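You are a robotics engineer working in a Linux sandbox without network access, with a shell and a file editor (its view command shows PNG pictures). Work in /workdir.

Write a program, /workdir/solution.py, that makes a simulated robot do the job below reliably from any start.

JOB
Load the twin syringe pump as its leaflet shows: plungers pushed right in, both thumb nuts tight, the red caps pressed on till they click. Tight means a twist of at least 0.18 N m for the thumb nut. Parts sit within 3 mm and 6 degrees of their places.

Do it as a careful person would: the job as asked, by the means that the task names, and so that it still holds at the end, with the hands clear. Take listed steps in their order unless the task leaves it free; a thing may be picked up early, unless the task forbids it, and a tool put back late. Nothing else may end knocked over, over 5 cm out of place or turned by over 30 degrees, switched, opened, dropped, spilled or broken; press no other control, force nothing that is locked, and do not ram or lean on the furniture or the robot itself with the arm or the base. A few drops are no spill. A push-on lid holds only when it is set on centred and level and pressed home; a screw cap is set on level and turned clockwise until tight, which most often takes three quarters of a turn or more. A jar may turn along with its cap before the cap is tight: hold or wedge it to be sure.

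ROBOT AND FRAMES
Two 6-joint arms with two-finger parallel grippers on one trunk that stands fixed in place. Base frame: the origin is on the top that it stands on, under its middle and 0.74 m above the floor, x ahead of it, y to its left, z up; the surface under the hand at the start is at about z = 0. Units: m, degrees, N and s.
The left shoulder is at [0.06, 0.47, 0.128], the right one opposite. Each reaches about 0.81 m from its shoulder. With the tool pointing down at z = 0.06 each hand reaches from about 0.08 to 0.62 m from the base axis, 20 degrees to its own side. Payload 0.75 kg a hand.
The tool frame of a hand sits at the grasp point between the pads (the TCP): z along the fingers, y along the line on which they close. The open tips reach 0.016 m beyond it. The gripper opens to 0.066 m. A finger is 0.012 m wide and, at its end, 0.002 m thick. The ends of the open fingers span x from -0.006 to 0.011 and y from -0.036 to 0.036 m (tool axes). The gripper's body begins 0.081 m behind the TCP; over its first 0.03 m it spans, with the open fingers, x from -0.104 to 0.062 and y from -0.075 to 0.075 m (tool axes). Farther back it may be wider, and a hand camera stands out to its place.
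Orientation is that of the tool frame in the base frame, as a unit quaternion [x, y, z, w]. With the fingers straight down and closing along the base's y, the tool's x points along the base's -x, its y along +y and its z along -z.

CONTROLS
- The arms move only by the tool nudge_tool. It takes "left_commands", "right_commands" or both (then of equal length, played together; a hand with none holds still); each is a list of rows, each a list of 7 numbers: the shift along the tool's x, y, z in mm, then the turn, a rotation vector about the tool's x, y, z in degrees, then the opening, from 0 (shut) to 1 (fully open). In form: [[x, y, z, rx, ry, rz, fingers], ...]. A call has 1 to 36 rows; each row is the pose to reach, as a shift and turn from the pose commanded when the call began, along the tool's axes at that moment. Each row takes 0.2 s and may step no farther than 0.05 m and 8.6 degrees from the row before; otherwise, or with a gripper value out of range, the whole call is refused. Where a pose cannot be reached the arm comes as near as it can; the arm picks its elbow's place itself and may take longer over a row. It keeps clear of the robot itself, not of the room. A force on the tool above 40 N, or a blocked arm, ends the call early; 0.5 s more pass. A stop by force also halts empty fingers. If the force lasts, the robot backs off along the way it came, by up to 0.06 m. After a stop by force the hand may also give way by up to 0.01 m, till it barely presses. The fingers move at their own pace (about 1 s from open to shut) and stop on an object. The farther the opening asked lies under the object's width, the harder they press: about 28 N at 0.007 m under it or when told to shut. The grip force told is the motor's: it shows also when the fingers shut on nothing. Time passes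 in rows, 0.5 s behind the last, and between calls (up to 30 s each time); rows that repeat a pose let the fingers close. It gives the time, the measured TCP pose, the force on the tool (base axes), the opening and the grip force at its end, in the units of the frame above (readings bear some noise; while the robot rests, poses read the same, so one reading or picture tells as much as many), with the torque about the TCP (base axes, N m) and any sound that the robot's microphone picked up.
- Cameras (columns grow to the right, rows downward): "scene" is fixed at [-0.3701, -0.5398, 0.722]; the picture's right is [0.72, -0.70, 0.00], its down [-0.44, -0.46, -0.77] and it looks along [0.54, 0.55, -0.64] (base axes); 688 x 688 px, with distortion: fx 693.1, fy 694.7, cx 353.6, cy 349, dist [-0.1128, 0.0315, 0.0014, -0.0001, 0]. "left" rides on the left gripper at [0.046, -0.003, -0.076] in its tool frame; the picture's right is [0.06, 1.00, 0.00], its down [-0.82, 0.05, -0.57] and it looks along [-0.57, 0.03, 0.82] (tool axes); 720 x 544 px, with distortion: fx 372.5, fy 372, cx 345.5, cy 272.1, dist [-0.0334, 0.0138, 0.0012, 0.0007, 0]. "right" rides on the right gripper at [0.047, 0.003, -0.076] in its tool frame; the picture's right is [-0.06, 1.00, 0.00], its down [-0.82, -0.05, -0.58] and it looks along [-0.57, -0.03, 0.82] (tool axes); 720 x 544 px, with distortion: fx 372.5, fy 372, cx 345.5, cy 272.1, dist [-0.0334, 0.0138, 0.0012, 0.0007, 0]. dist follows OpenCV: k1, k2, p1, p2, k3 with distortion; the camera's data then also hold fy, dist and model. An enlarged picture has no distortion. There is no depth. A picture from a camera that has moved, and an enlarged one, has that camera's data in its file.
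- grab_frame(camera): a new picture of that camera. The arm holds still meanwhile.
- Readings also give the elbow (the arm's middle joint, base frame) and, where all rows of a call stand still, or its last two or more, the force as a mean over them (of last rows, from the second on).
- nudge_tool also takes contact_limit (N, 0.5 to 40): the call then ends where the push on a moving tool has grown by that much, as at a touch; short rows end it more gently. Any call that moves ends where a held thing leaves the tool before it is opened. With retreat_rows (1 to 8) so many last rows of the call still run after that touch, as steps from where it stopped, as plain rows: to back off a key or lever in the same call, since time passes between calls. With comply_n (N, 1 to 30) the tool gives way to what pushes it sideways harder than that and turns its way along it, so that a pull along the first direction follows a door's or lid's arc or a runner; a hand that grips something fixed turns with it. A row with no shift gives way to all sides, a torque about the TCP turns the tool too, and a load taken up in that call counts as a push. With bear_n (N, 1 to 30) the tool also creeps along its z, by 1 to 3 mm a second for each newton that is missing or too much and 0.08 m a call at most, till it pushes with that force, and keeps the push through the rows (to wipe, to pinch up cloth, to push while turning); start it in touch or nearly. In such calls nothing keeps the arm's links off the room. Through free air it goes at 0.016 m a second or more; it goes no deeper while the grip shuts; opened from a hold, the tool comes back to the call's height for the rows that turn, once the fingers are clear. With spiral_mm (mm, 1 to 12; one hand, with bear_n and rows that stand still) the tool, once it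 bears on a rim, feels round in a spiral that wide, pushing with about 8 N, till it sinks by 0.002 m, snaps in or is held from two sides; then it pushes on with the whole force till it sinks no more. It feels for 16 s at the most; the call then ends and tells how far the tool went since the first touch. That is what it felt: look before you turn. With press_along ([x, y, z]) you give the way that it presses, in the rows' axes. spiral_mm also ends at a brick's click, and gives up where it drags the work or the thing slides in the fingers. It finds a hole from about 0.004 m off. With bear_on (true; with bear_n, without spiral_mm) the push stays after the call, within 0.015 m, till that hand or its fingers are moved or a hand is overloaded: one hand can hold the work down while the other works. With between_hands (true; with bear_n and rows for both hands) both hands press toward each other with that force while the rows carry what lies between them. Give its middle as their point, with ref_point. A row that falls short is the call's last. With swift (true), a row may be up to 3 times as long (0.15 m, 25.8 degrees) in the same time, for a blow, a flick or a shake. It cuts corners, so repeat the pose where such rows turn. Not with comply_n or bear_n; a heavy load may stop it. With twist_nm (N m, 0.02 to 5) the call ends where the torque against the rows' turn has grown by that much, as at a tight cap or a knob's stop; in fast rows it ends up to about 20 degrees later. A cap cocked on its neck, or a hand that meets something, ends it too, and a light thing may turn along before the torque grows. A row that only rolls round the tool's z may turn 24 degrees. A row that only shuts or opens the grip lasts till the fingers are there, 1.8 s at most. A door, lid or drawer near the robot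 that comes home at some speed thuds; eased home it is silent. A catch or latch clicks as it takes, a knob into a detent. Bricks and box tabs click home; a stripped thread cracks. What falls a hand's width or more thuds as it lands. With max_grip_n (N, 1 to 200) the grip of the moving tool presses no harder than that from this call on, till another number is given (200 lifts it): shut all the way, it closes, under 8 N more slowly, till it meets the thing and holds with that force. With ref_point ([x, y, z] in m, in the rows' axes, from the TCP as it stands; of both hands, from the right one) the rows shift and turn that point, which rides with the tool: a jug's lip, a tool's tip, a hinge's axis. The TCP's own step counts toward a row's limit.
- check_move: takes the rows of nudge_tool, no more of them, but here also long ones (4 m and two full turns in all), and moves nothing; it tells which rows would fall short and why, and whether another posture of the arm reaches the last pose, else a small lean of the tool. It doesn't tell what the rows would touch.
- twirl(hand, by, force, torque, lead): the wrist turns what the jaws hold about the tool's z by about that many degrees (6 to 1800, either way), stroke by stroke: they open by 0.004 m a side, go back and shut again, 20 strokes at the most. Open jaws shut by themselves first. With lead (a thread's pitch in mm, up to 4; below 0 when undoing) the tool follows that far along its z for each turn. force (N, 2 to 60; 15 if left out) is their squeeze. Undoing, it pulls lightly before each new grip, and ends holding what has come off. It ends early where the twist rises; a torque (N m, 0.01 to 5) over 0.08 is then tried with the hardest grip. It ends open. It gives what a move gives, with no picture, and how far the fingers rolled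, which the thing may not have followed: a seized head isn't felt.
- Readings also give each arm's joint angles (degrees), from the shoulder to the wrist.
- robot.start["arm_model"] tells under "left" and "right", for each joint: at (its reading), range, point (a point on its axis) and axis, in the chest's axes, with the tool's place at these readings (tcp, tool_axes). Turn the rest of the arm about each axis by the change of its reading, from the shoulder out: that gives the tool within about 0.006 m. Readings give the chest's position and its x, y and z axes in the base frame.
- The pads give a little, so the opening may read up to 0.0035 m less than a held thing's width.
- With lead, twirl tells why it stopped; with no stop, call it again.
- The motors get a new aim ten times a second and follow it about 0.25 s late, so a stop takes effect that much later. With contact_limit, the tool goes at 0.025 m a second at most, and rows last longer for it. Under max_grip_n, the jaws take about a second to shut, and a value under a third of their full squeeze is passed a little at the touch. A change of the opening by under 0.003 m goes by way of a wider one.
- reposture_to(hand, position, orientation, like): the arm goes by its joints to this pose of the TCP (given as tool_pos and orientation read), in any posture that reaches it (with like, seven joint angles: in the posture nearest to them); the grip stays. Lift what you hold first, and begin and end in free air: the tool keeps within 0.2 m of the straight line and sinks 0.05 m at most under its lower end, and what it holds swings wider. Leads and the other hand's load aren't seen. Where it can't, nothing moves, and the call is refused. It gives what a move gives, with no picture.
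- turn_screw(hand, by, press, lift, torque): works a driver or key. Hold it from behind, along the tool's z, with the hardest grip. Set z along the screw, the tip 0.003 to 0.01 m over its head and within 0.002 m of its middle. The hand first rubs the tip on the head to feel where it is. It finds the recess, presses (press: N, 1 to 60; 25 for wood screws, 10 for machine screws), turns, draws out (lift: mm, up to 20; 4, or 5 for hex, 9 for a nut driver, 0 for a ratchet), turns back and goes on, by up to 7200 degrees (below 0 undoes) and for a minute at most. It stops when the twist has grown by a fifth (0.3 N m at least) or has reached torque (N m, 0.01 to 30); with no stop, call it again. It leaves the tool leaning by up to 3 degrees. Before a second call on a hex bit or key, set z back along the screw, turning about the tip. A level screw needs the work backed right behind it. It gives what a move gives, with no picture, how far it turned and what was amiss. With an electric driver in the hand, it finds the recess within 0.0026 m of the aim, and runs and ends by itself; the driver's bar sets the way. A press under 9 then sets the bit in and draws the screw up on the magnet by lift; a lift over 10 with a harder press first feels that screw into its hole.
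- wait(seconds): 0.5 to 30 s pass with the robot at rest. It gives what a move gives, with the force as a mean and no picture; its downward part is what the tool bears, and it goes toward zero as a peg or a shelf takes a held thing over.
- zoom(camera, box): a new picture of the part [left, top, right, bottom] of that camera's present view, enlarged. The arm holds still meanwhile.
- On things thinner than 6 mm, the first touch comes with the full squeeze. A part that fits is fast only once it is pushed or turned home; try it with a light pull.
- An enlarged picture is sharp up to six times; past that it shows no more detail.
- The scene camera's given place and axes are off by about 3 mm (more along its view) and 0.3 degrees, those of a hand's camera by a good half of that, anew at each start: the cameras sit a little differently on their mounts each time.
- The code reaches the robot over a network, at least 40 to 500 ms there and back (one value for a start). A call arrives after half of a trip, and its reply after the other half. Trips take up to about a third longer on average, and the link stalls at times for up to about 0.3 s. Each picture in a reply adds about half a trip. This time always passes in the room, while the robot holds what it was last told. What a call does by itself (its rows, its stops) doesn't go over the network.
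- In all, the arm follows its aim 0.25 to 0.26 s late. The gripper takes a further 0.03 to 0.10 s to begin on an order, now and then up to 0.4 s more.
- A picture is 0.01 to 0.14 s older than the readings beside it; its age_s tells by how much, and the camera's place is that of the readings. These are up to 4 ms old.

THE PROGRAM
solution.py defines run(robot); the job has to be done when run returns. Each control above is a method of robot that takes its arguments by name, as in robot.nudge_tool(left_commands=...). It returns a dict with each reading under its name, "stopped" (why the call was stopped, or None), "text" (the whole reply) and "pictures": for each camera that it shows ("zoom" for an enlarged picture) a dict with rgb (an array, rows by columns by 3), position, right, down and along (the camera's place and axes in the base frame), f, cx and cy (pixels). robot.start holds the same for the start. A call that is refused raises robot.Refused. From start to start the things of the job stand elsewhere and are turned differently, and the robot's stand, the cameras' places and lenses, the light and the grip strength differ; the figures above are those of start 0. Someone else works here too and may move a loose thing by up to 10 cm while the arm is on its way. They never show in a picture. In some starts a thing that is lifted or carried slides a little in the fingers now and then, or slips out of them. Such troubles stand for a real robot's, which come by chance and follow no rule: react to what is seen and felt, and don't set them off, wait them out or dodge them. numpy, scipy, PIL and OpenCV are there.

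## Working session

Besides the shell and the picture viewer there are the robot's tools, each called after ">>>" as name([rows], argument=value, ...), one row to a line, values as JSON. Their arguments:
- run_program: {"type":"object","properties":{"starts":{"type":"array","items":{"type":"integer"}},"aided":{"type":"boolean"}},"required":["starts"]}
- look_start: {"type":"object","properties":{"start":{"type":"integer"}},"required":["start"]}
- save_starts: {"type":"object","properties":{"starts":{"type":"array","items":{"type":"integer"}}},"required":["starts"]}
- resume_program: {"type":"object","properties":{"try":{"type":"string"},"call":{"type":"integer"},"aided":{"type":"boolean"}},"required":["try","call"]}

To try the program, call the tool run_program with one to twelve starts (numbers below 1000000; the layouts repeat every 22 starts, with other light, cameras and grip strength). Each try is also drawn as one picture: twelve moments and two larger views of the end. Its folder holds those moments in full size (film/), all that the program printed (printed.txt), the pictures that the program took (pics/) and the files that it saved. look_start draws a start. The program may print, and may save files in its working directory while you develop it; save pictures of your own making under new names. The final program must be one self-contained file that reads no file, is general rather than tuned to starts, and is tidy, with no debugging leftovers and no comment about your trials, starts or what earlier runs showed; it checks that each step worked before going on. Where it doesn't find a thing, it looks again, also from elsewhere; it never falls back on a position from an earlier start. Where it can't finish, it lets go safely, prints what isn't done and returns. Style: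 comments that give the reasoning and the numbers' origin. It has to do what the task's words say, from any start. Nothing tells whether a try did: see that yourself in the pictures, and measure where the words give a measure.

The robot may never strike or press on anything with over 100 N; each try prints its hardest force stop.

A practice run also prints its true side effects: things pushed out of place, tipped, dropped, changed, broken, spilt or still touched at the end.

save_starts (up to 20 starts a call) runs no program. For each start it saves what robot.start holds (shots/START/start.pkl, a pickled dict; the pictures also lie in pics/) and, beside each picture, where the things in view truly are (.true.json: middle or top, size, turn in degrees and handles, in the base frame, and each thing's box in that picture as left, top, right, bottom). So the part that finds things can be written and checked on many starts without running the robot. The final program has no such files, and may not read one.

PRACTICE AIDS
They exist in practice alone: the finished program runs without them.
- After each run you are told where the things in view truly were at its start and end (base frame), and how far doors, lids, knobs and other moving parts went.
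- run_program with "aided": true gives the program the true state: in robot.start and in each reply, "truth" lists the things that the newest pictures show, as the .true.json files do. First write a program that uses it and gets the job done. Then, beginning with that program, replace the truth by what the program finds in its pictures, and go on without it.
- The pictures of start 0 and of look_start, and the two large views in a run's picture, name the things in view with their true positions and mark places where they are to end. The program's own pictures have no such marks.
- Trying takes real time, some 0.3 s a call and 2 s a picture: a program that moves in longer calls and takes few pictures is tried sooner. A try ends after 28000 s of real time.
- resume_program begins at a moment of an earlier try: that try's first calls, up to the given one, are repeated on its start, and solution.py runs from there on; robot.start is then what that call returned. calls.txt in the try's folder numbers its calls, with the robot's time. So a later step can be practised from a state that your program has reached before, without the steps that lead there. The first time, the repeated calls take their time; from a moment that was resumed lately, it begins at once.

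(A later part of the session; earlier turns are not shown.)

```bash
cd /workdir && ls && wc -l src/* dev/*.py
```

```text
build.sh
dev
pics
runs
shots
solution.py
src
start0
   158 src/10_geometry.py
   151 src/20_models.py
   283 src/30_vision.py
    86 src/35_belief.py
   253 src/40_arm.py
    95 src/45_world.py
   235 src/50_plan.py
   163 src/55_find.py
   177 src/60_task.py
    38 src/70_job.py
    44 dev/ba.py
    42 dev/faces.py
   137 dev/geometry_old.py
     9 dev/j.py
    63 dev/kin.py
    29 dev/lib.py
    15 dev/lib0.py
    60 dev/models_dev.py
     6 dev/off.py
    14 dev/plot.py
    14 dev/sheet.py
     3 dev/sub.py
    15 dev/sv.py
    19 dev/t_find.py
    91 dev/tail.py
     9 dev/v.py
   303 dev/vision_old.py
    25 dev/x1.py
    26 dev/x2.py
    14 dev/x3.py
    13 dev/x4.py
    14 dev/z.py
  2604 total
```

```bash
cd /workdir && cat src/10_geometry.py src/20_models.py
```

```text
import functools
import itertools

import cv2
import numpy as np
from scipy.spatial.transform import Rotation

MM = 0.001
X, Y, Z = np.eye(3)


# ----------------------------------------------------------------------------------------------
# Geometry. Poses are 4 x 4 matrices; a twist is (shift in m, turn in rad) in a pose's own axes.
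# ----------------------------------------------------------------------------------------------

def rot(axis, degrees):
    return cv2.Rodrigues(np.radians(degrees) * np.asarray(axis, float))[0]


def frame(R=np.eye(3), p=(0, 0, 0)):
    T = np.eye(4)
    T[:3, :3], T[:3, 3] = R, p
    return T


def shift(p):
    return frame(p=p)


def spin(axis, degrees):
    return frame(rot(axis, degrees))


def inv(T):
    return frame(T[:3, :3].T, -T[:3, :3].T @ T[:3, 3])


def apply(T, points):
    return np.asarray(points) @ np.swapaxes(T[..., :3, :3], -1, -2) + (T[:, None, :3, 3] if T.ndim > 2
                                                                      else T[:3, 3])


def skew(v):
    return np.cross(np.eye(3), np.asarray(v)[..., None, :])


def from_twist(twist):
    """The screw motion of a twist, or of each in an array of them."""
    turn = np.linalg.norm(twist[..., 3:], axis=-1)[..., None, None] + 1e-7
    K = skew(twist[..., 3:]) / turn
    T = np.tile(np.eye(4), twist.shape[:-1] + (1, 1))
    T[..., :3, :3] += np.sin(turn) * K + (1 - np.cos(turn)) * K @ K
    swept = np.eye(3) + (1 - np.cos(turn)) / turn * K + (1 - np.sin(turn) / turn) * K @ K
    T[..., :3, 3:] = swept @ twist[..., :3, None]
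    return T


def step_between(A, B):
    """Shift (m) and rotation vector (rad) from pose A to pose B, in A's axes."""
    D = inv(A) @ B
    return np.r_[D[:3, 3], Rotation.from_matrix(D[:3, :3]).as_rotvec()]


def between(A, B, share):
    step = step_between(A, B) * share
    return A @ frame(cv2.Rodrigues(step[3:])[0], step[:3])


def adjoint(T):
    """Carries a twist from the axes of T to the axes that T is given in."""
    R = T[:3, :3]
    return np.block([[R, skew(T[:3, 3]) @ R], [np.zeros((3, 3)), R]])


def apart(A, B):
    """Distance (m) and angle (degrees) between two poses."""
    step = step_between(A, B)
    return np.linalg.norm(step[:3]), np.degrees(np.linalg.norm(step[3:]))


def unit(v):
    return np.asarray(v) / (np.linalg.norm(v, axis=-1, keepdims=True) + 1e-12)


def angle(a, b):
    return np.degrees(np.arccos(np.clip(unit(a) @ unit(b), -1, 1)))


def turn_onto(a, b):
    """The smallest rotation that takes direction a to direction b."""
    return rot(unit(np.cross(a, b)), angle(a, b))


def heading(v):
    return np.degrees(np.arctan2(v[1], v[0]))


def spread(mm, degrees):
    """Covariance of a twist from standard deviations (one number, or one an axis)."""
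    return np.diag(np.r_[np.ones(3) * mm * MM, np.radians(np.ones(3) * degrees)] ** 2)


class Solid:
    """A convex piece of a model, lofted through rings (mm) with equally many corners."""

    def __init__(self, paint, *rings):
        self.paint = paint
        self.corners = np.concatenate(rings) * MM
        n, layers = len(rings[0]), len(rings)
        faces = [list(range(n)), list(range(n * (layers - 1), n * layers))]
        for k, i in itertools.product(range(layers - 1), range(n)):
            j = (i + 1) % n
            faces.append([k * n + i, k * n + j, k * n + n + j, k * n + n + i])
        self.middle = self.corners.mean(0)
        self.radius = np.linalg.norm(self.corners - self.middle, axis=1).max()
        normals, offsets, sides = [], [], {}
        for f, face in enumerate(faces):
            p = self.corners[face]
            normal = unit(np.cross(p - p[0], np.roll(p, -1, 0) - p[0]).sum(0) * 1e6)
            normal *= np.sign(normal @ (p.mean(0) - self.middle))
            normals.append(normal)
            offsets.append(normal @ p.mean(0))
            for edge in zip(face, face[1:] + face[:1]):
                sides.setdefault(tuple(sorted(edge)), []).append(f)
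        self.normals, self.offsets = np.array(normals), np.array(offsets)
        self.edges, self.sides = np.array(list(sides)), np.array(list(sides.values()))
        # Faces that meet at under 35 degrees stand for a smooth surface: no line shows there.
        a, b = self.normals[self.sides.T]
        self.sharp = (a * b).sum(1) < np.cos(np.radians(35))

    def pierce(self, origin, rays):
        """How far along each ray the solid begins (inf for a miss), and at which face."""
        slope = rays @ self.normals.T
        slope[np.abs(slope) < 1e-12] = 1e-12
        reach = (self.offsets - self.normals @ origin) / slope
        entering = np.where(slope < 0, reach, -np.inf)
        first, last = entering.max(1), np.where(slope > 0, reach, np.inf).min(1)
        return np.where((first < last) & (first > 0), first, np.inf), entering.argmax(1)

    def distance(self, points):
        """Distance from the solid (a lower bound near its edges); negative inside."""
        return (points @ self.normals.T - self.offsets).max(-1)


def rectangle(x0, x1, y0, y1, z):
    return np.array([[x0, y0, z], [x1, y0, z], [x1, y1, z], [x0, y1, z]], float)


def box(paint, x0, x1, y0, y1, z0, z1):
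    return Solid(paint, rectangle(x0, x1, y0, y1, z0), rectangle(x0, x1, y0, y1, z1))


def turned(paint, profile, axis='y', at=(0, 0), sides=32):
    """A body of revolution; profile lists (place along the axis, radius)."""
    a = np.arange(sides) * 2 * np.pi / sides
    order = [0, 2, 1] if axis == 'y' else [0, 1, 2]
    return Solid(paint, *[np.c_[at[0] + r * np.cos(a), at[1] + r * np.sin(a), np.full(sides, h)]
                          [:, order] for h, r in profile])
# ----------------------------------------------------------------------------------------------
# Models, in mm, measured on the things themselves with the hand cameras.
# ----------------------------------------------------------------------------------------------

# Colours (red, green, blue) in even light. Steel mirrors its surroundings and has none of its own.
PAINTS = {
    'mat': (.36, .46, .42), 'board': (.5, .51, .52), 'dark': (.2, .2, .2), 'knurled': (.27, .27, .27),
    'black': (.04, .04, .04), 'white': (.8, .79, .73), 'bright': (.72, .72, .72), 'seal': (.97, .97, .95), 'glass': (.54, .56, .55),
    'blue': (.17, .24, .42), 'red': (.76, .28, .25), 'orange': (.92, .57, .31),
    'green': (.28, .55, .4), 'steel': None, 'hole': None}


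class Shape:
    """A kind of thing: `solids` as the cameras see it, `bulk` as the hands must go round it.

    `rests` are the turns with which it can lie; they become poses on the plane z = 0.
    """

    def __init__(self, name, solids, bulk, rests=(np.eye(4),)):
        self.name, self.solids, self.bulk = name, solids, bulk
        self.corners = np.concatenate([solid.corners for solid in bulk])
        self.middle = (self.corners.min(0) + self.corners.max(0)) / 2
        self.rests = [shift(-np.r_[apply(turn, self.middle)[:2], apply(turn, self.corners)[:, 2].min()]) @ turn
                      for turn in rests]


def notched(x0, x1, y0, y1, bottom, vertex, top, notches):
    """A dark rail with right-angled V notches."""
    wide = top - vertex
    feet = zip((x0, *notches), (*notches, x1))
    crests = zip((x0, *np.add(notches, wide)), (*np.subtract(notches, wide), x1))
    return [box('dark', x0, x1, y0, y1, bottom, vertex)] + [
        Solid('dark', rectangle(*foot, y0, y1, vertex), rectangle(*crest, y0, y1, top)) for foot, crest in zip(feet, crests)]


def pump_shape():
    """Origin in the middle of the case's bottom, on 7 mm feet; y points the way the nozzles do."""
    def rounded(inset, z):
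        turns = np.radians([quarter + a for quarter in (0, 90, 180, 270) for a in (0, 30, 60, 90)])
        centres = np.repeat([[1, 1], [-1, 1], [-1, -1], [1, -1]], 4, 0) * [57.5, 120]
        return np.c_[centres + (5 - inset) * np.c_[np.cos(turns), np.sin(turns)], np.full(16, z)]
    top = 45.4
    case = Solid('white', rounded(0, 0), *[rounded(4.9 * (1 - np.cos(a)), top - 4.9 * (1 - np.sin(a)))
                                           for a in np.radians([0, 30, 60, 90])])
    saddles = [piece for y in ((0, 22), (64.1, 74)) for piece in notched(-54, 54, *y, top, 61.6, 73.1, (-34, 34))]
    plate = Solid('steel', rectangle(-54, 54, -10.1, -6.1, top), rectangle(-54, 54, -10.1, -6.1, 64.5),
                  rectangle(-54, 54, -10.1, -7.5, 66.3))
    carriage = [box('dark', -53.8, 53.8, -81.9, -51.4, top, 58.7),
                box('dark', -45.8, 45.8, -108, -100.4, top, 58.6)]
    posts, studs = [], []
    for y, a, b, (foot, shoulder, head) in ((12, 10, 4, (73.1, 90.5, 92.3)),
                                            (-66.2, 4, 9, (58.7, 76.5, 79))):
        posts.append(Solid('steel', *[rectangle(-a + c, a - c, y - b + c, y + b - c, z)
                                      for c, z in ((0, foot), (0, shoulder), (1.5, head))]))
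        studs.append(turned('steel', [(head, 2.9), (104.5, 2.9), (105.5, 2)], 'z', (0, y), 16))
    rods = [turned('steel', [(-100.4, r), (-10.1, r)], 'y', (x, 51.8), 16)
            for x, r in ((-39, 2), (0, 4), (39, 2))]
    bulk = [box('white', -62.5, 62.5, -125, 125, -7, top), box('steel', -41, 41, -100, -11, top, 54),
            box('steel', -3, 3, 9, 15, 90, 108), box('steel', -3, 3, -69, -63, 79, 108), plate]
    return Shape('pump', [case, plate] + saddles + carriage + posts + studs + rods,
                 bulk + saddles + carriage + posts)


def board_shape():
    """The board on which barrels, plungers and caps are laid out, with its rails."""
    solids = [box('board', -109.6, 109.6, -159.7, 159.7, 0, 9.7)] + notched(-95, -20, -28, -12, 9.7, 19.9, 23.3, (-80, -35))
    for y in ((54, 62), (118, 126)):
        solids += notched(-100, -10, *y, 9.7, 15.6, 24.1, (-80, -30)) + notched(5, 95, *y, 9.7, 19.2, 25.1, (25, 75))
    return Shape('board', solids, solids)


def leaflet_shape():
    """An A3 sheet that leans back by 30 degrees over its foot; its drawings' green and orange mark it."""
    def slab(paint, y0, y1, low, high, front):
        return Solid(paint, *[rectangle(v / 2 + front, v / 2 + front + 1, y0, y1, v * .866) for v in (low, high)])
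    return Shape('leaflet', [slab('white', -210, 210, 0, 298, 0), slab('green', -143, -119, 13, 70, -.3),
                             slab('green', 65, 93, 45, 76, -.3), slab('orange', -99, -86, 12, 71, -.3)],
                 [Solid('white', rectangle(0, 190, -210, 210, 0), rectangle(149, 151, -210, 210, 262))])


def pinch(point, depth, yaws, leans):
    """Tool poses that pinch at this point, the fingertips going `depth` past it.

    The pads' middle is 2 mm along the tool's x and their ends are 16 mm along its z. A lean turns
    the tool about the line on which it closes, which the pads allow on flat and round sides alike.
    """
    return [shift(np.array(point) * MM) @ spin(Z, yaw) @ spin(Y, 180 - lean)
            @ shift(np.array([-2, 0, depth - 16 - 5 * abs(np.sin(np.radians(lean)))]) * MM)
            for yaw in yaws for lean in leans]


class Part(Shape):
    """A loose part: `twins` are the turns that leave it the same, `grips` the tool poses on it."""

    def __init__(self, name, solids, bulk, rests, width, grips, twins):
        super().__init__(name, solids, bulk, rests)
        self.width, self.grips, self.twins = width * MM, np.array(grips), np.array(twins)


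def round_part(name, pieces, hole, tilts, width, grips):
    """A part turned about y, its origin in the end that faces the pump's carriage."""
    solids = [turned(paint, profile) for paint, profile in pieces]
    solids += [turned('hole', [(-.02, hole), (0, hole)])] if hole else []
    bulk = [turned(paint, [profile[0], profile[-1]], sides=8) for paint, profile in pieces]
    return Part(name, solids, bulk, [spin(X, tilt) for tilt in tilts], width, grips,
                [spin(Y, a) for a in range(0, 360, 10)])


def flipped(axis, height):
    return shift(Z * height / 2 * MM) @ spin(axis, 180) @ shift(-Z * height / 2 * MM)


LEANS = range(-50, 51, 10)
PUMP, BOARD, LEAFLET = FIXTURES = pump_shape(), board_shape(), leaflet_shape()
BARREL = round_part(
    'barrel', [('blue', [(0, 14.8), (3.9, 14.8)]), ('glass', [(3.9, 9.5), (81.1, 9.5)]),
               ('blue', [(81.1, 9.4), (85.1, 9.4)]), ('blue', [(85.1, 4.9), (91.4, 4.9)]),
               ('steel', [(91.4, 2), (98.5, 2)])],
    9.4, (-3.8,), 19, pinch((0, 48, 0), 9, (90, -90), LEANS))  # held between the two saddles
PLUNGER = round_part(
    'plunger', [('blue', [(0, 10.8), (4.8, 10.8)]), ('bright', [(4.8, 6.8), (113.4, 6.8)]),
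                ('seal', [(113.4, 7.1), (123.8, 7.1), (125, 6)])],
    0, (-1.8,), 13.5, pinch((0, 20, 0), 9, (90,), LEANS))  # held on the 40 mm that stay out, its tip in view
CAP = round_part(
    'cap', [('red', [(0, 6), (.5, 6.45), (21.3, 6.45), (21.8, 6)])],
    4.3, (0, 90, -90), 13, pinch((0, 13, 0), 3.5, (90, -90), LEANS))  # its rail is 6 mm under its axis
BAR = Part(
    'clamp bar', [box('orange', -47.9, 47.9, -7.9, 7.9, 0, 8.2), box('hole', -10.6, 10.6, -4.7, 4.7, -.02, 8.22)],
    [box('orange', x, x + 24, -8, 8, 0, 8.2) for x in range(-48, 48, 24)],
    [np.eye(4), spin(X, 90)], 16, pinch((0, 0, 4), 2.5, (0, 180), LEANS), [np.eye(4), spin(Z, 180), flipped(X, 8.2), flipped(Y, 8.2)])
YOKE = Part(
    'yoke', [box('green', -52, 52, -13.9, 14.8, 0, 34.6), box('green', -52, 52, 14.8, 29.9, 29.1, 34.6),
             box('black', -4.7, 4.7, -9.7, 9.7, -.02, 34.62)]
    + [box('green', *x, 24.6, 29.9, 0, 29.1) for x in ((-52, -43.4), (-24.7, 24.7), (43.4, 52))],
    [box('green', x, x + 26, -14, 30, 0, 34.6) for x in range(-52, 52, 26)],
    [np.eye(4), spin(X, 180), spin(X, 90), spin(X, -90)], 44, pinch((0, 8, 19), 4, (0, 180), LEANS), [np.eye(4)])
NUT = Part(
    'thumb nut', [turned('knurled', [(4, 12.7), (14, 12.7)], 'z'), turned('black', [(3.98, 3.3), (14.02, 3.3)], 'z', sides=16)],
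    [turned('dark', [(0, 13), (14, 13)], 'z', sides=8)],
    [np.eye(4), spin(X, 90)], 26, [grip @ shift(2 * MM * X) for grip in pinch((0, 0, 7), 4, (0,), (0,))],  # on the wrist's axis
    [flip @ spin(Z, a) for flip in (np.eye(4), flipped(X, 14)) for a in range(0, 360, 15)])


def finger_solids(opening):
    """The two fingers in the tool's frame; the first of each three is its pointed end."""
    h = opening / MM / 2 - 0.15
    sections = [rectangle(-2, 8, h, h + 1.6, 16), rectangle(-15.7, 15.8, h + 3.8, h + 17.2, -22),
                rectangle(-30, 22, h + 7.8, h + 34, -62), rectangle(-10, 22, h + 10, h + 40, -38),
                rectangle(-30, 25, h + 8, h + 40, -64)]
    return [Solid('black', sections[a] * [1, side, 1], sections[b] * [1, side, 1])
            for side in (1, -1) for a, b in ((0, 1), (1, 2), (3, 4))]
```

```bash
cd /workdir && cat src/40_arm.py
```

```text
# ----------------------------------------------------------------------------------------------
# The arms.
# ----------------------------------------------------------------------------------------------

# Links in m, from the robot's arm model: the upper arm runs 0.3 up and 0.06 ahead to the elbow.
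UPPER_ARM, CRANK, FOREARM, HAND = np.hypot(.06, .3), np.degrees(np.arctan2(.06, .3)), 0.3, 0.2
# The joints' ranges less a few degrees. Near 0 the wrist's pitch is singular, so it stays above 15.
LOWEST, HIGHEST = np.array([-170, -98, 30, -170, 15, -168]), np.array([170, 66, 168, 170, 120, 168])
FULL_OPENING = 0.066
# N m a degree, from the torque that the robot reports against each joint's lag behind its aim.
STIFFNESS = np.array([0.75, 2.2, 3.3, 0.9, 1.5, 0.28])
# What the joints' true angles differ from their readings by: a part that stays for the whole start
# (degrees, then m of the shoulder's place), and a part that changes with the posture.
LASTING = np.r_[1.2, 1.2, 1.2, 2.5, 2.5, 2.5, 3 * MM, 3 * MM, 2 * MM]
PASSING = np.r_[.3, .3, .3, .7, .7, .7, 1.5 * MM, 1.5 * MM, 1.5 * MM]


class Trouble(Exception):
    """A step did not go as meant; the text says what was seen or felt."""


class Arm:
    """One arm: its kinematics, its errors in the filter, and moves that allow for its friction.

    Joint angles are six, in degrees, each positive about its own axis.
    """

    def __init__(self, robot, belief, name):
        self.robot, self.belief, self.name = robot, belief, name
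        self.shoulder = np.array([0.06, 0.47 if name == 'left' else -0.47, 0.128])
        self.slot, self.errors = belief.enrol(self, 18), np.zeros(18)
        belief.reset(self.slot, np.diag(np.r_[LASTING, PASSING] ** 2))
        self.note(robot.start)
        self.aim, self.looked_at = self.angles, self.angles
        self.play = np.zeros(6)
        self.fingers, self.load = min(self.opening / FULL_OPENING, 1), None
        self.eye = Body(belief, name)
        self.mount = inv(self.forward(self.angles)) @ Picture(robot.start['pictures'][name]).given
        self.eye.put(self.pose() @ self.mount, spread(1.8, 0.25), self)

    def forward(self, q):
        elbow = shift(self.shoulder) @ spin(Z, q[0]) @ spin(Y, q[1]) @ shift([.06, 0, .3])
        wrist = elbow @ spin(Y, q[2]) @ shift(FOREARM * Z)
        return wrist @ spin(Z, q[3]) @ spin(Y, q[4]) @ spin(Z, q[5]) @ shift(HAND * Z)

    def inverse(self, poses):
        """Joint angles for one pose or many, elbow up; beyond reach the elbow is left straight."""
        wrist = poses[..., :3, 3] - HAND * poses[..., :3, 2] - self.shoulder
        out, up = np.hypot(wrist[..., 0], wrist[..., 1]), wrist[..., 2]
        bend = np.arccos(np.clip((out ** 2 + up ** 2 - UPPER_ARM ** 2 - FOREARM ** 2)
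                                 / (2 * UPPER_ARM * FOREARM), -1, 1))
        yaw = np.arctan2(wrist[..., 1], wrist[..., 0])
        lean = np.arctan2(out, up) - np.arctan2(FOREARM * np.sin(bend), UPPER_ARM + FOREARM * np.cos(bend))
        forearm = Rotation.from_euler('ZY', np.stack([yaw, lean + bend], -1)).as_matrix()
        W = np.swapaxes(forearm, -1, -2) @ poses[..., :3, :3]
        q = [yaw, lean, bend, np.arctan2(W[..., 1, 2], W[..., 0, 2]), np.arccos(np.clip(W[..., 2, 2], -1, 1)),
             np.arctan2(W[..., 2, 1], -W[..., 2, 0])]
        return np.degrees(np.stack(q, -1)) + [0, -CRANK, CRANK, 0, 0, 0]

    def note(self, reply):
        self.reply = reply
        turn = Rotation.from_quat(reply[self.name + '_orientation']).as_matrix()
        self.angles = self.inverse(frame(turn, reply[self.name + '_tool_pos']))
        self.opening = reply[self.name + '_opening']
        self.force = np.array(reply[self.name + '_force'])

    def pose(self, angles=None):
        """Where the tool truly is at these readings, as far as is known."""
        error = self.errors[:9] + self.errors[9:]
        return shift(error[6:]) @ self.forward((self.angles if angles is None else angles) + error[:6])

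    def angles_for(self, poses):
        """The readings at which the tool truly is at these poses."""
        error = self.errors[:9] + self.errors[9:]
        return self.inverse(shift(-error[6:]) @ poses) - error[:6]

    def reaches(self, poses):
        q = self.angles_for(poses)
        return np.all((q > LOWEST) & (q < HIGHEST), -1)

    def forearms(self, poses):
        """Points along the forearm for each of these tool poses."""
        yaw, lean = np.radians(self.angles_for(poses)[:, :2] + [0, CRANK]).T
        elbow = self.shoulder + UPPER_ARM * np.c_[np.sin(lean) * np.cos(yaw), np.sin(lean) * np.sin(yaw), np.cos(lean)]
        return np.linspace(elbow, poses[:, :3, 3] - HAND * poses[:, :3, 2], 7, axis=1)

    def slope(self):
        own = np.kron(np.eye(2), self.pose()[:3, :3].T) @ np.c_[self.jacobian(np.zeros(3)), np.eye(6, 3)]
        slope = np.zeros((6, len(self.belief.covariance)))
        slope[:, self.slot] = np.tile(own, 2)
        return slope

    def correct(self, change):
        self.errors = self.errors + change

    def note_picture(self, picture):
        """Takes the readings from a picture's camera pose, and loosens the filter for the way since
        the last: the posture's share of the error is forgotten over about 60 degrees of travel."""
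        self.angles = self.inverse(picture.given @ inv(self.mount))
        kept = np.exp(-(np.linalg.norm(self.angles - self.looked_at) + 0.5) / 60)
        passing, covariance = slice(self.slot.start + 9, self.slot.stop), self.belief.covariance
        covariance[passing] *= kept
        covariance[:, passing] *= kept
        covariance[passing, passing] += np.diag(PASSING ** 2) * (1 - kept ** 2)
        self.errors[9:] *= kept
        self.looked_at = self.angles

    def friction(self):
        """How far (degrees) each joint trails its aim, as measured on slow ramps up and down.

        The shoulder's grows with the weight that it bears, and so with the wrist's reach.
        """
        pose = self.pose()
        reach = np.hypot(*(pose[:3, 3] - HAND * pose[:3, 2] - self.shoulder)[:2])
        return np.array([0.3, max(1.5 * reach, 0.35), 0.3, 0.1, 0.15, 0.35])

    def send(self, aims, **options):
        """Sends joint aims as rows. Gives why the robot stopped them, or None."""
        aims = list(aims)
        while aims:
            start = self.forward(self.aim)
            # A row's turn counts from the call's start, so a call has to end short of half a turn.
            turned = np.cumsum([apart(self.forward(a), self.forward(b))[1] for a, b in zip([self.aim] + aims, aims)])
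            count = min((turned < 165).sum(), 36)
            batch, aims = aims[:count], aims[count:]
            steps = [step_between(start, self.forward(aim)) for aim in batch]
            rows = [[*map(float, np.r_[s[:3] / MM, np.degrees(s[3:]), self.fingers])] for s in steps]
            self.note(self.robot.nudge_tool(**{self.name + '_commands': rows}, **options))
            if self.reply['stopped']:
                self.aim, self.play = self.angles, np.zeros(6)
                return self.reply['stopped']
            self.aim = batch[-1]
        return None

    def follow(self, path, **options):
        """Moves through these readings. A joint that turns back is first led across its friction."""
        band, play, passed, aim, aims = 0.85 * self.friction(), self.play, self.angles, self.aim, []
        for angles in path:
            step = np.where(np.abs(angles - passed) > 0.03, angles - passed, 0)
            led = np.where(step > 0, np.maximum(play, band), np.where(step < 0, np.minimum(play, -band), play))
            aim, play, passed = aim + step + led - play, led, passed + step
            aims.append(aim)
        stopped = self.send(aims + aims[-1:] * (len(aims) > 2), **options)
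        if not stopped:
            short = np.abs(path[-1] - path[0]).max() < 4
            self.play = np.clip(play + short * (passed - self.angles), -1.5 * band, 1.5 * band)
        return stopped

    def travel(self, path, **options):
        stopped = self.follow(path, **options)
        if stopped:
            raise Trouble(f'the {self.name} arm was stopped on its way: {stopped}')

    def line(self, pose, pace=10 * MM):
        """Readings along the straight line from here to a pose, a row (0.2 s) apart."""
        here = self.pose()
        distance, turn = apart(here, pose)
        rows = int(max(distance / pace, turn / 3)) + 1
        return self.angles_for(np.array([between(here, pose, (k + 1) / rows) for k in range(rows)]))

    def jacobian(self, point):
        """How a point of the tool shifts, and the tool turns (base axes), for a degree of each joint."""
        here = self.pose() @ shift(point)
        steps = [step_between(here, self.pose(self.angles + 0.01 * j) @ shift(point)) for j in np.eye(6)]
        return np.kron(np.eye(2), here[:3, :3]) @ np.transpose(steps) / 0.01

    def miss(self, pose, point, free):
        """The shift (base axes) that a point of the tool lacks; along `free` it counts a fifth."""
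        miss = apply(pose, point) - apply(self.pose(), point)
        return miss - 0.8 * free * (miss @ free)

    def trim(self, pose, point, free):
        """A small correction. The big joints stick and then jump, so the wrist does what it can."""
        here = self.pose()
        lacking = np.r_[apply(pose, point) - apply(here, point), here[:3, :3] @ step_between(here, pose)[3:]]
        weights = np.eye(6) / np.radians(1)
        weights[:3, :3] = (np.eye(3) - 0.8 * np.outer(free, free)) / (0.3 * MM)
        slope = weights @ self.jacobian(point)
        reluctance = np.diag(1 / np.array([.15, .1, .15, 1, 1, 1]) ** 2)
        step = np.linalg.solve(slope.T @ slope + reluctance, slope.T @ weights @ lacking)
        before, change = self.angles, step + self.lead(step, 0.7) - self.play
        stopped = self.send(np.linspace(self.aim, self.aim + change, 6)[1:])
        if stopped:
            raise Trouble(f'the {self.name} arm was stopped: {stopped}')
        band = 1.3 * self.friction()
        self.play = np.clip(self.play + change - (self.angles - before), -band, band)

    def lead(self, step, share):
        """The lead over their friction that the joints need for this step; a slight one asks less."""
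        band = share * self.friction()
        full = np.where(step > 0, np.maximum(self.play, band), np.minimum(self.play, -band))
        return self.play + np.minimum(np.abs(step) / 0.08, 1) * (full - self.play)

    def settle(self, pose, within=1 * MM, point=np.zeros(3), free=np.zeros(3), tries=7):
        """Goes straight to a pose in free air, then corrects till a point of the tool is there.

        Each move scatters by about 1 mm, so the corrections go on till one happens to end well.
        """
        for _ in range(tries):
            distance, turn = apart(self.pose() @ shift(point), pose @ shift(point))
            if np.linalg.norm(self.miss(pose, point, free)) < within and turn < 0.6 + 0.4 * within / MM:
                break
            if distance > 3.5 * MM or turn > 1:
                self.travel(self.line(pose))
            else:
                self.trim(pose, point, free)

    def press(self, goal, way, force, point, pace=3 * MM):
        """Advances along `way` on the line that leads to the pose `goal`; where that sticks, it
        leans on with up to `force` newtons and then takes the load off. Gives the distance left.

        The joints are springs, so a plain overshoot would also push sideways. The aims are
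        instead set off by just what each joint needs for a force along `way` at the tool's point.
        """
        def at(short):
            return self.angles_for(shift(-way * short) @ goal)

        def distance():
            return (apply(goal, point) - apply(self.pose(), point)) @ way
        left = aimed = distance()
        push, pushed = 0.0, np.zeros(6)
        for _ in range(int(abs(left) / pace) * 3 + 12):
            ahead = max(left - pace, -0.5 * MM)
            straying = (at(left) - self.angles) * (0.25 if push else 0.6)
            pushing = np.degrees(self.jacobian(point)[:3].T @ way) * push / STIFFNESS
            led = self.lead((at(left - pace) - at(left)) / 2, 0.7)
            change = at(ahead) - at(aimed) + straying + pushing - pushed + led - self.play
            self.play, aimed, pushed, before = led, ahead, pushing, left
            if self.send(np.linspace(self.aim, self.aim + change, 5)[1:]):
                return distance()
            left = distance()
            stuck = before - left < 0.25 * (before - ahead)
            say('   press left %.1f push %.1f' % (left * 1e3, push), (apply(self.pose(), point) - apply(goal, point) + way * left) * 1e3, step_between(goal, self.pose())[3:] * 57.3, 'F', self.force)
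            if left < 0.8 * MM and not push:
                return left
            if left < 0.3 * MM or stuck and push >= force:
                break
            push = min(push + force / 3, force) if stuck else push
        self.send(np.linspace(self.aim, self.aim + at(left) - at(aimed) - pushed - self.play, 4)[1:])
        self.play = np.zeros(6)
        return left

    def roll(self, degrees):
        """Turns the last joint alone; gives the torque (N m) that it then bears, friction included."""
        stopped = self.send(np.linspace(self.aim, self.aim + np.eye(6)[5] * degrees, int(abs(degrees) / 20) + 2)[1:])
        if stopped:
            raise Trouble(f'the {self.name} wrist was stopped: {stopped}')
        self.play[5] = np.sign(degrees) * self.friction()[5]
        return -self.forward(self.angles)[:3, 2] @ self.reply[self.name + '_ft_torque']

    def grip(self, opening, **options):
        self.fingers = float(np.clip(opening / FULL_OPENING, 0, 1))
        return self.send([self.aim] * 2, **options)
```

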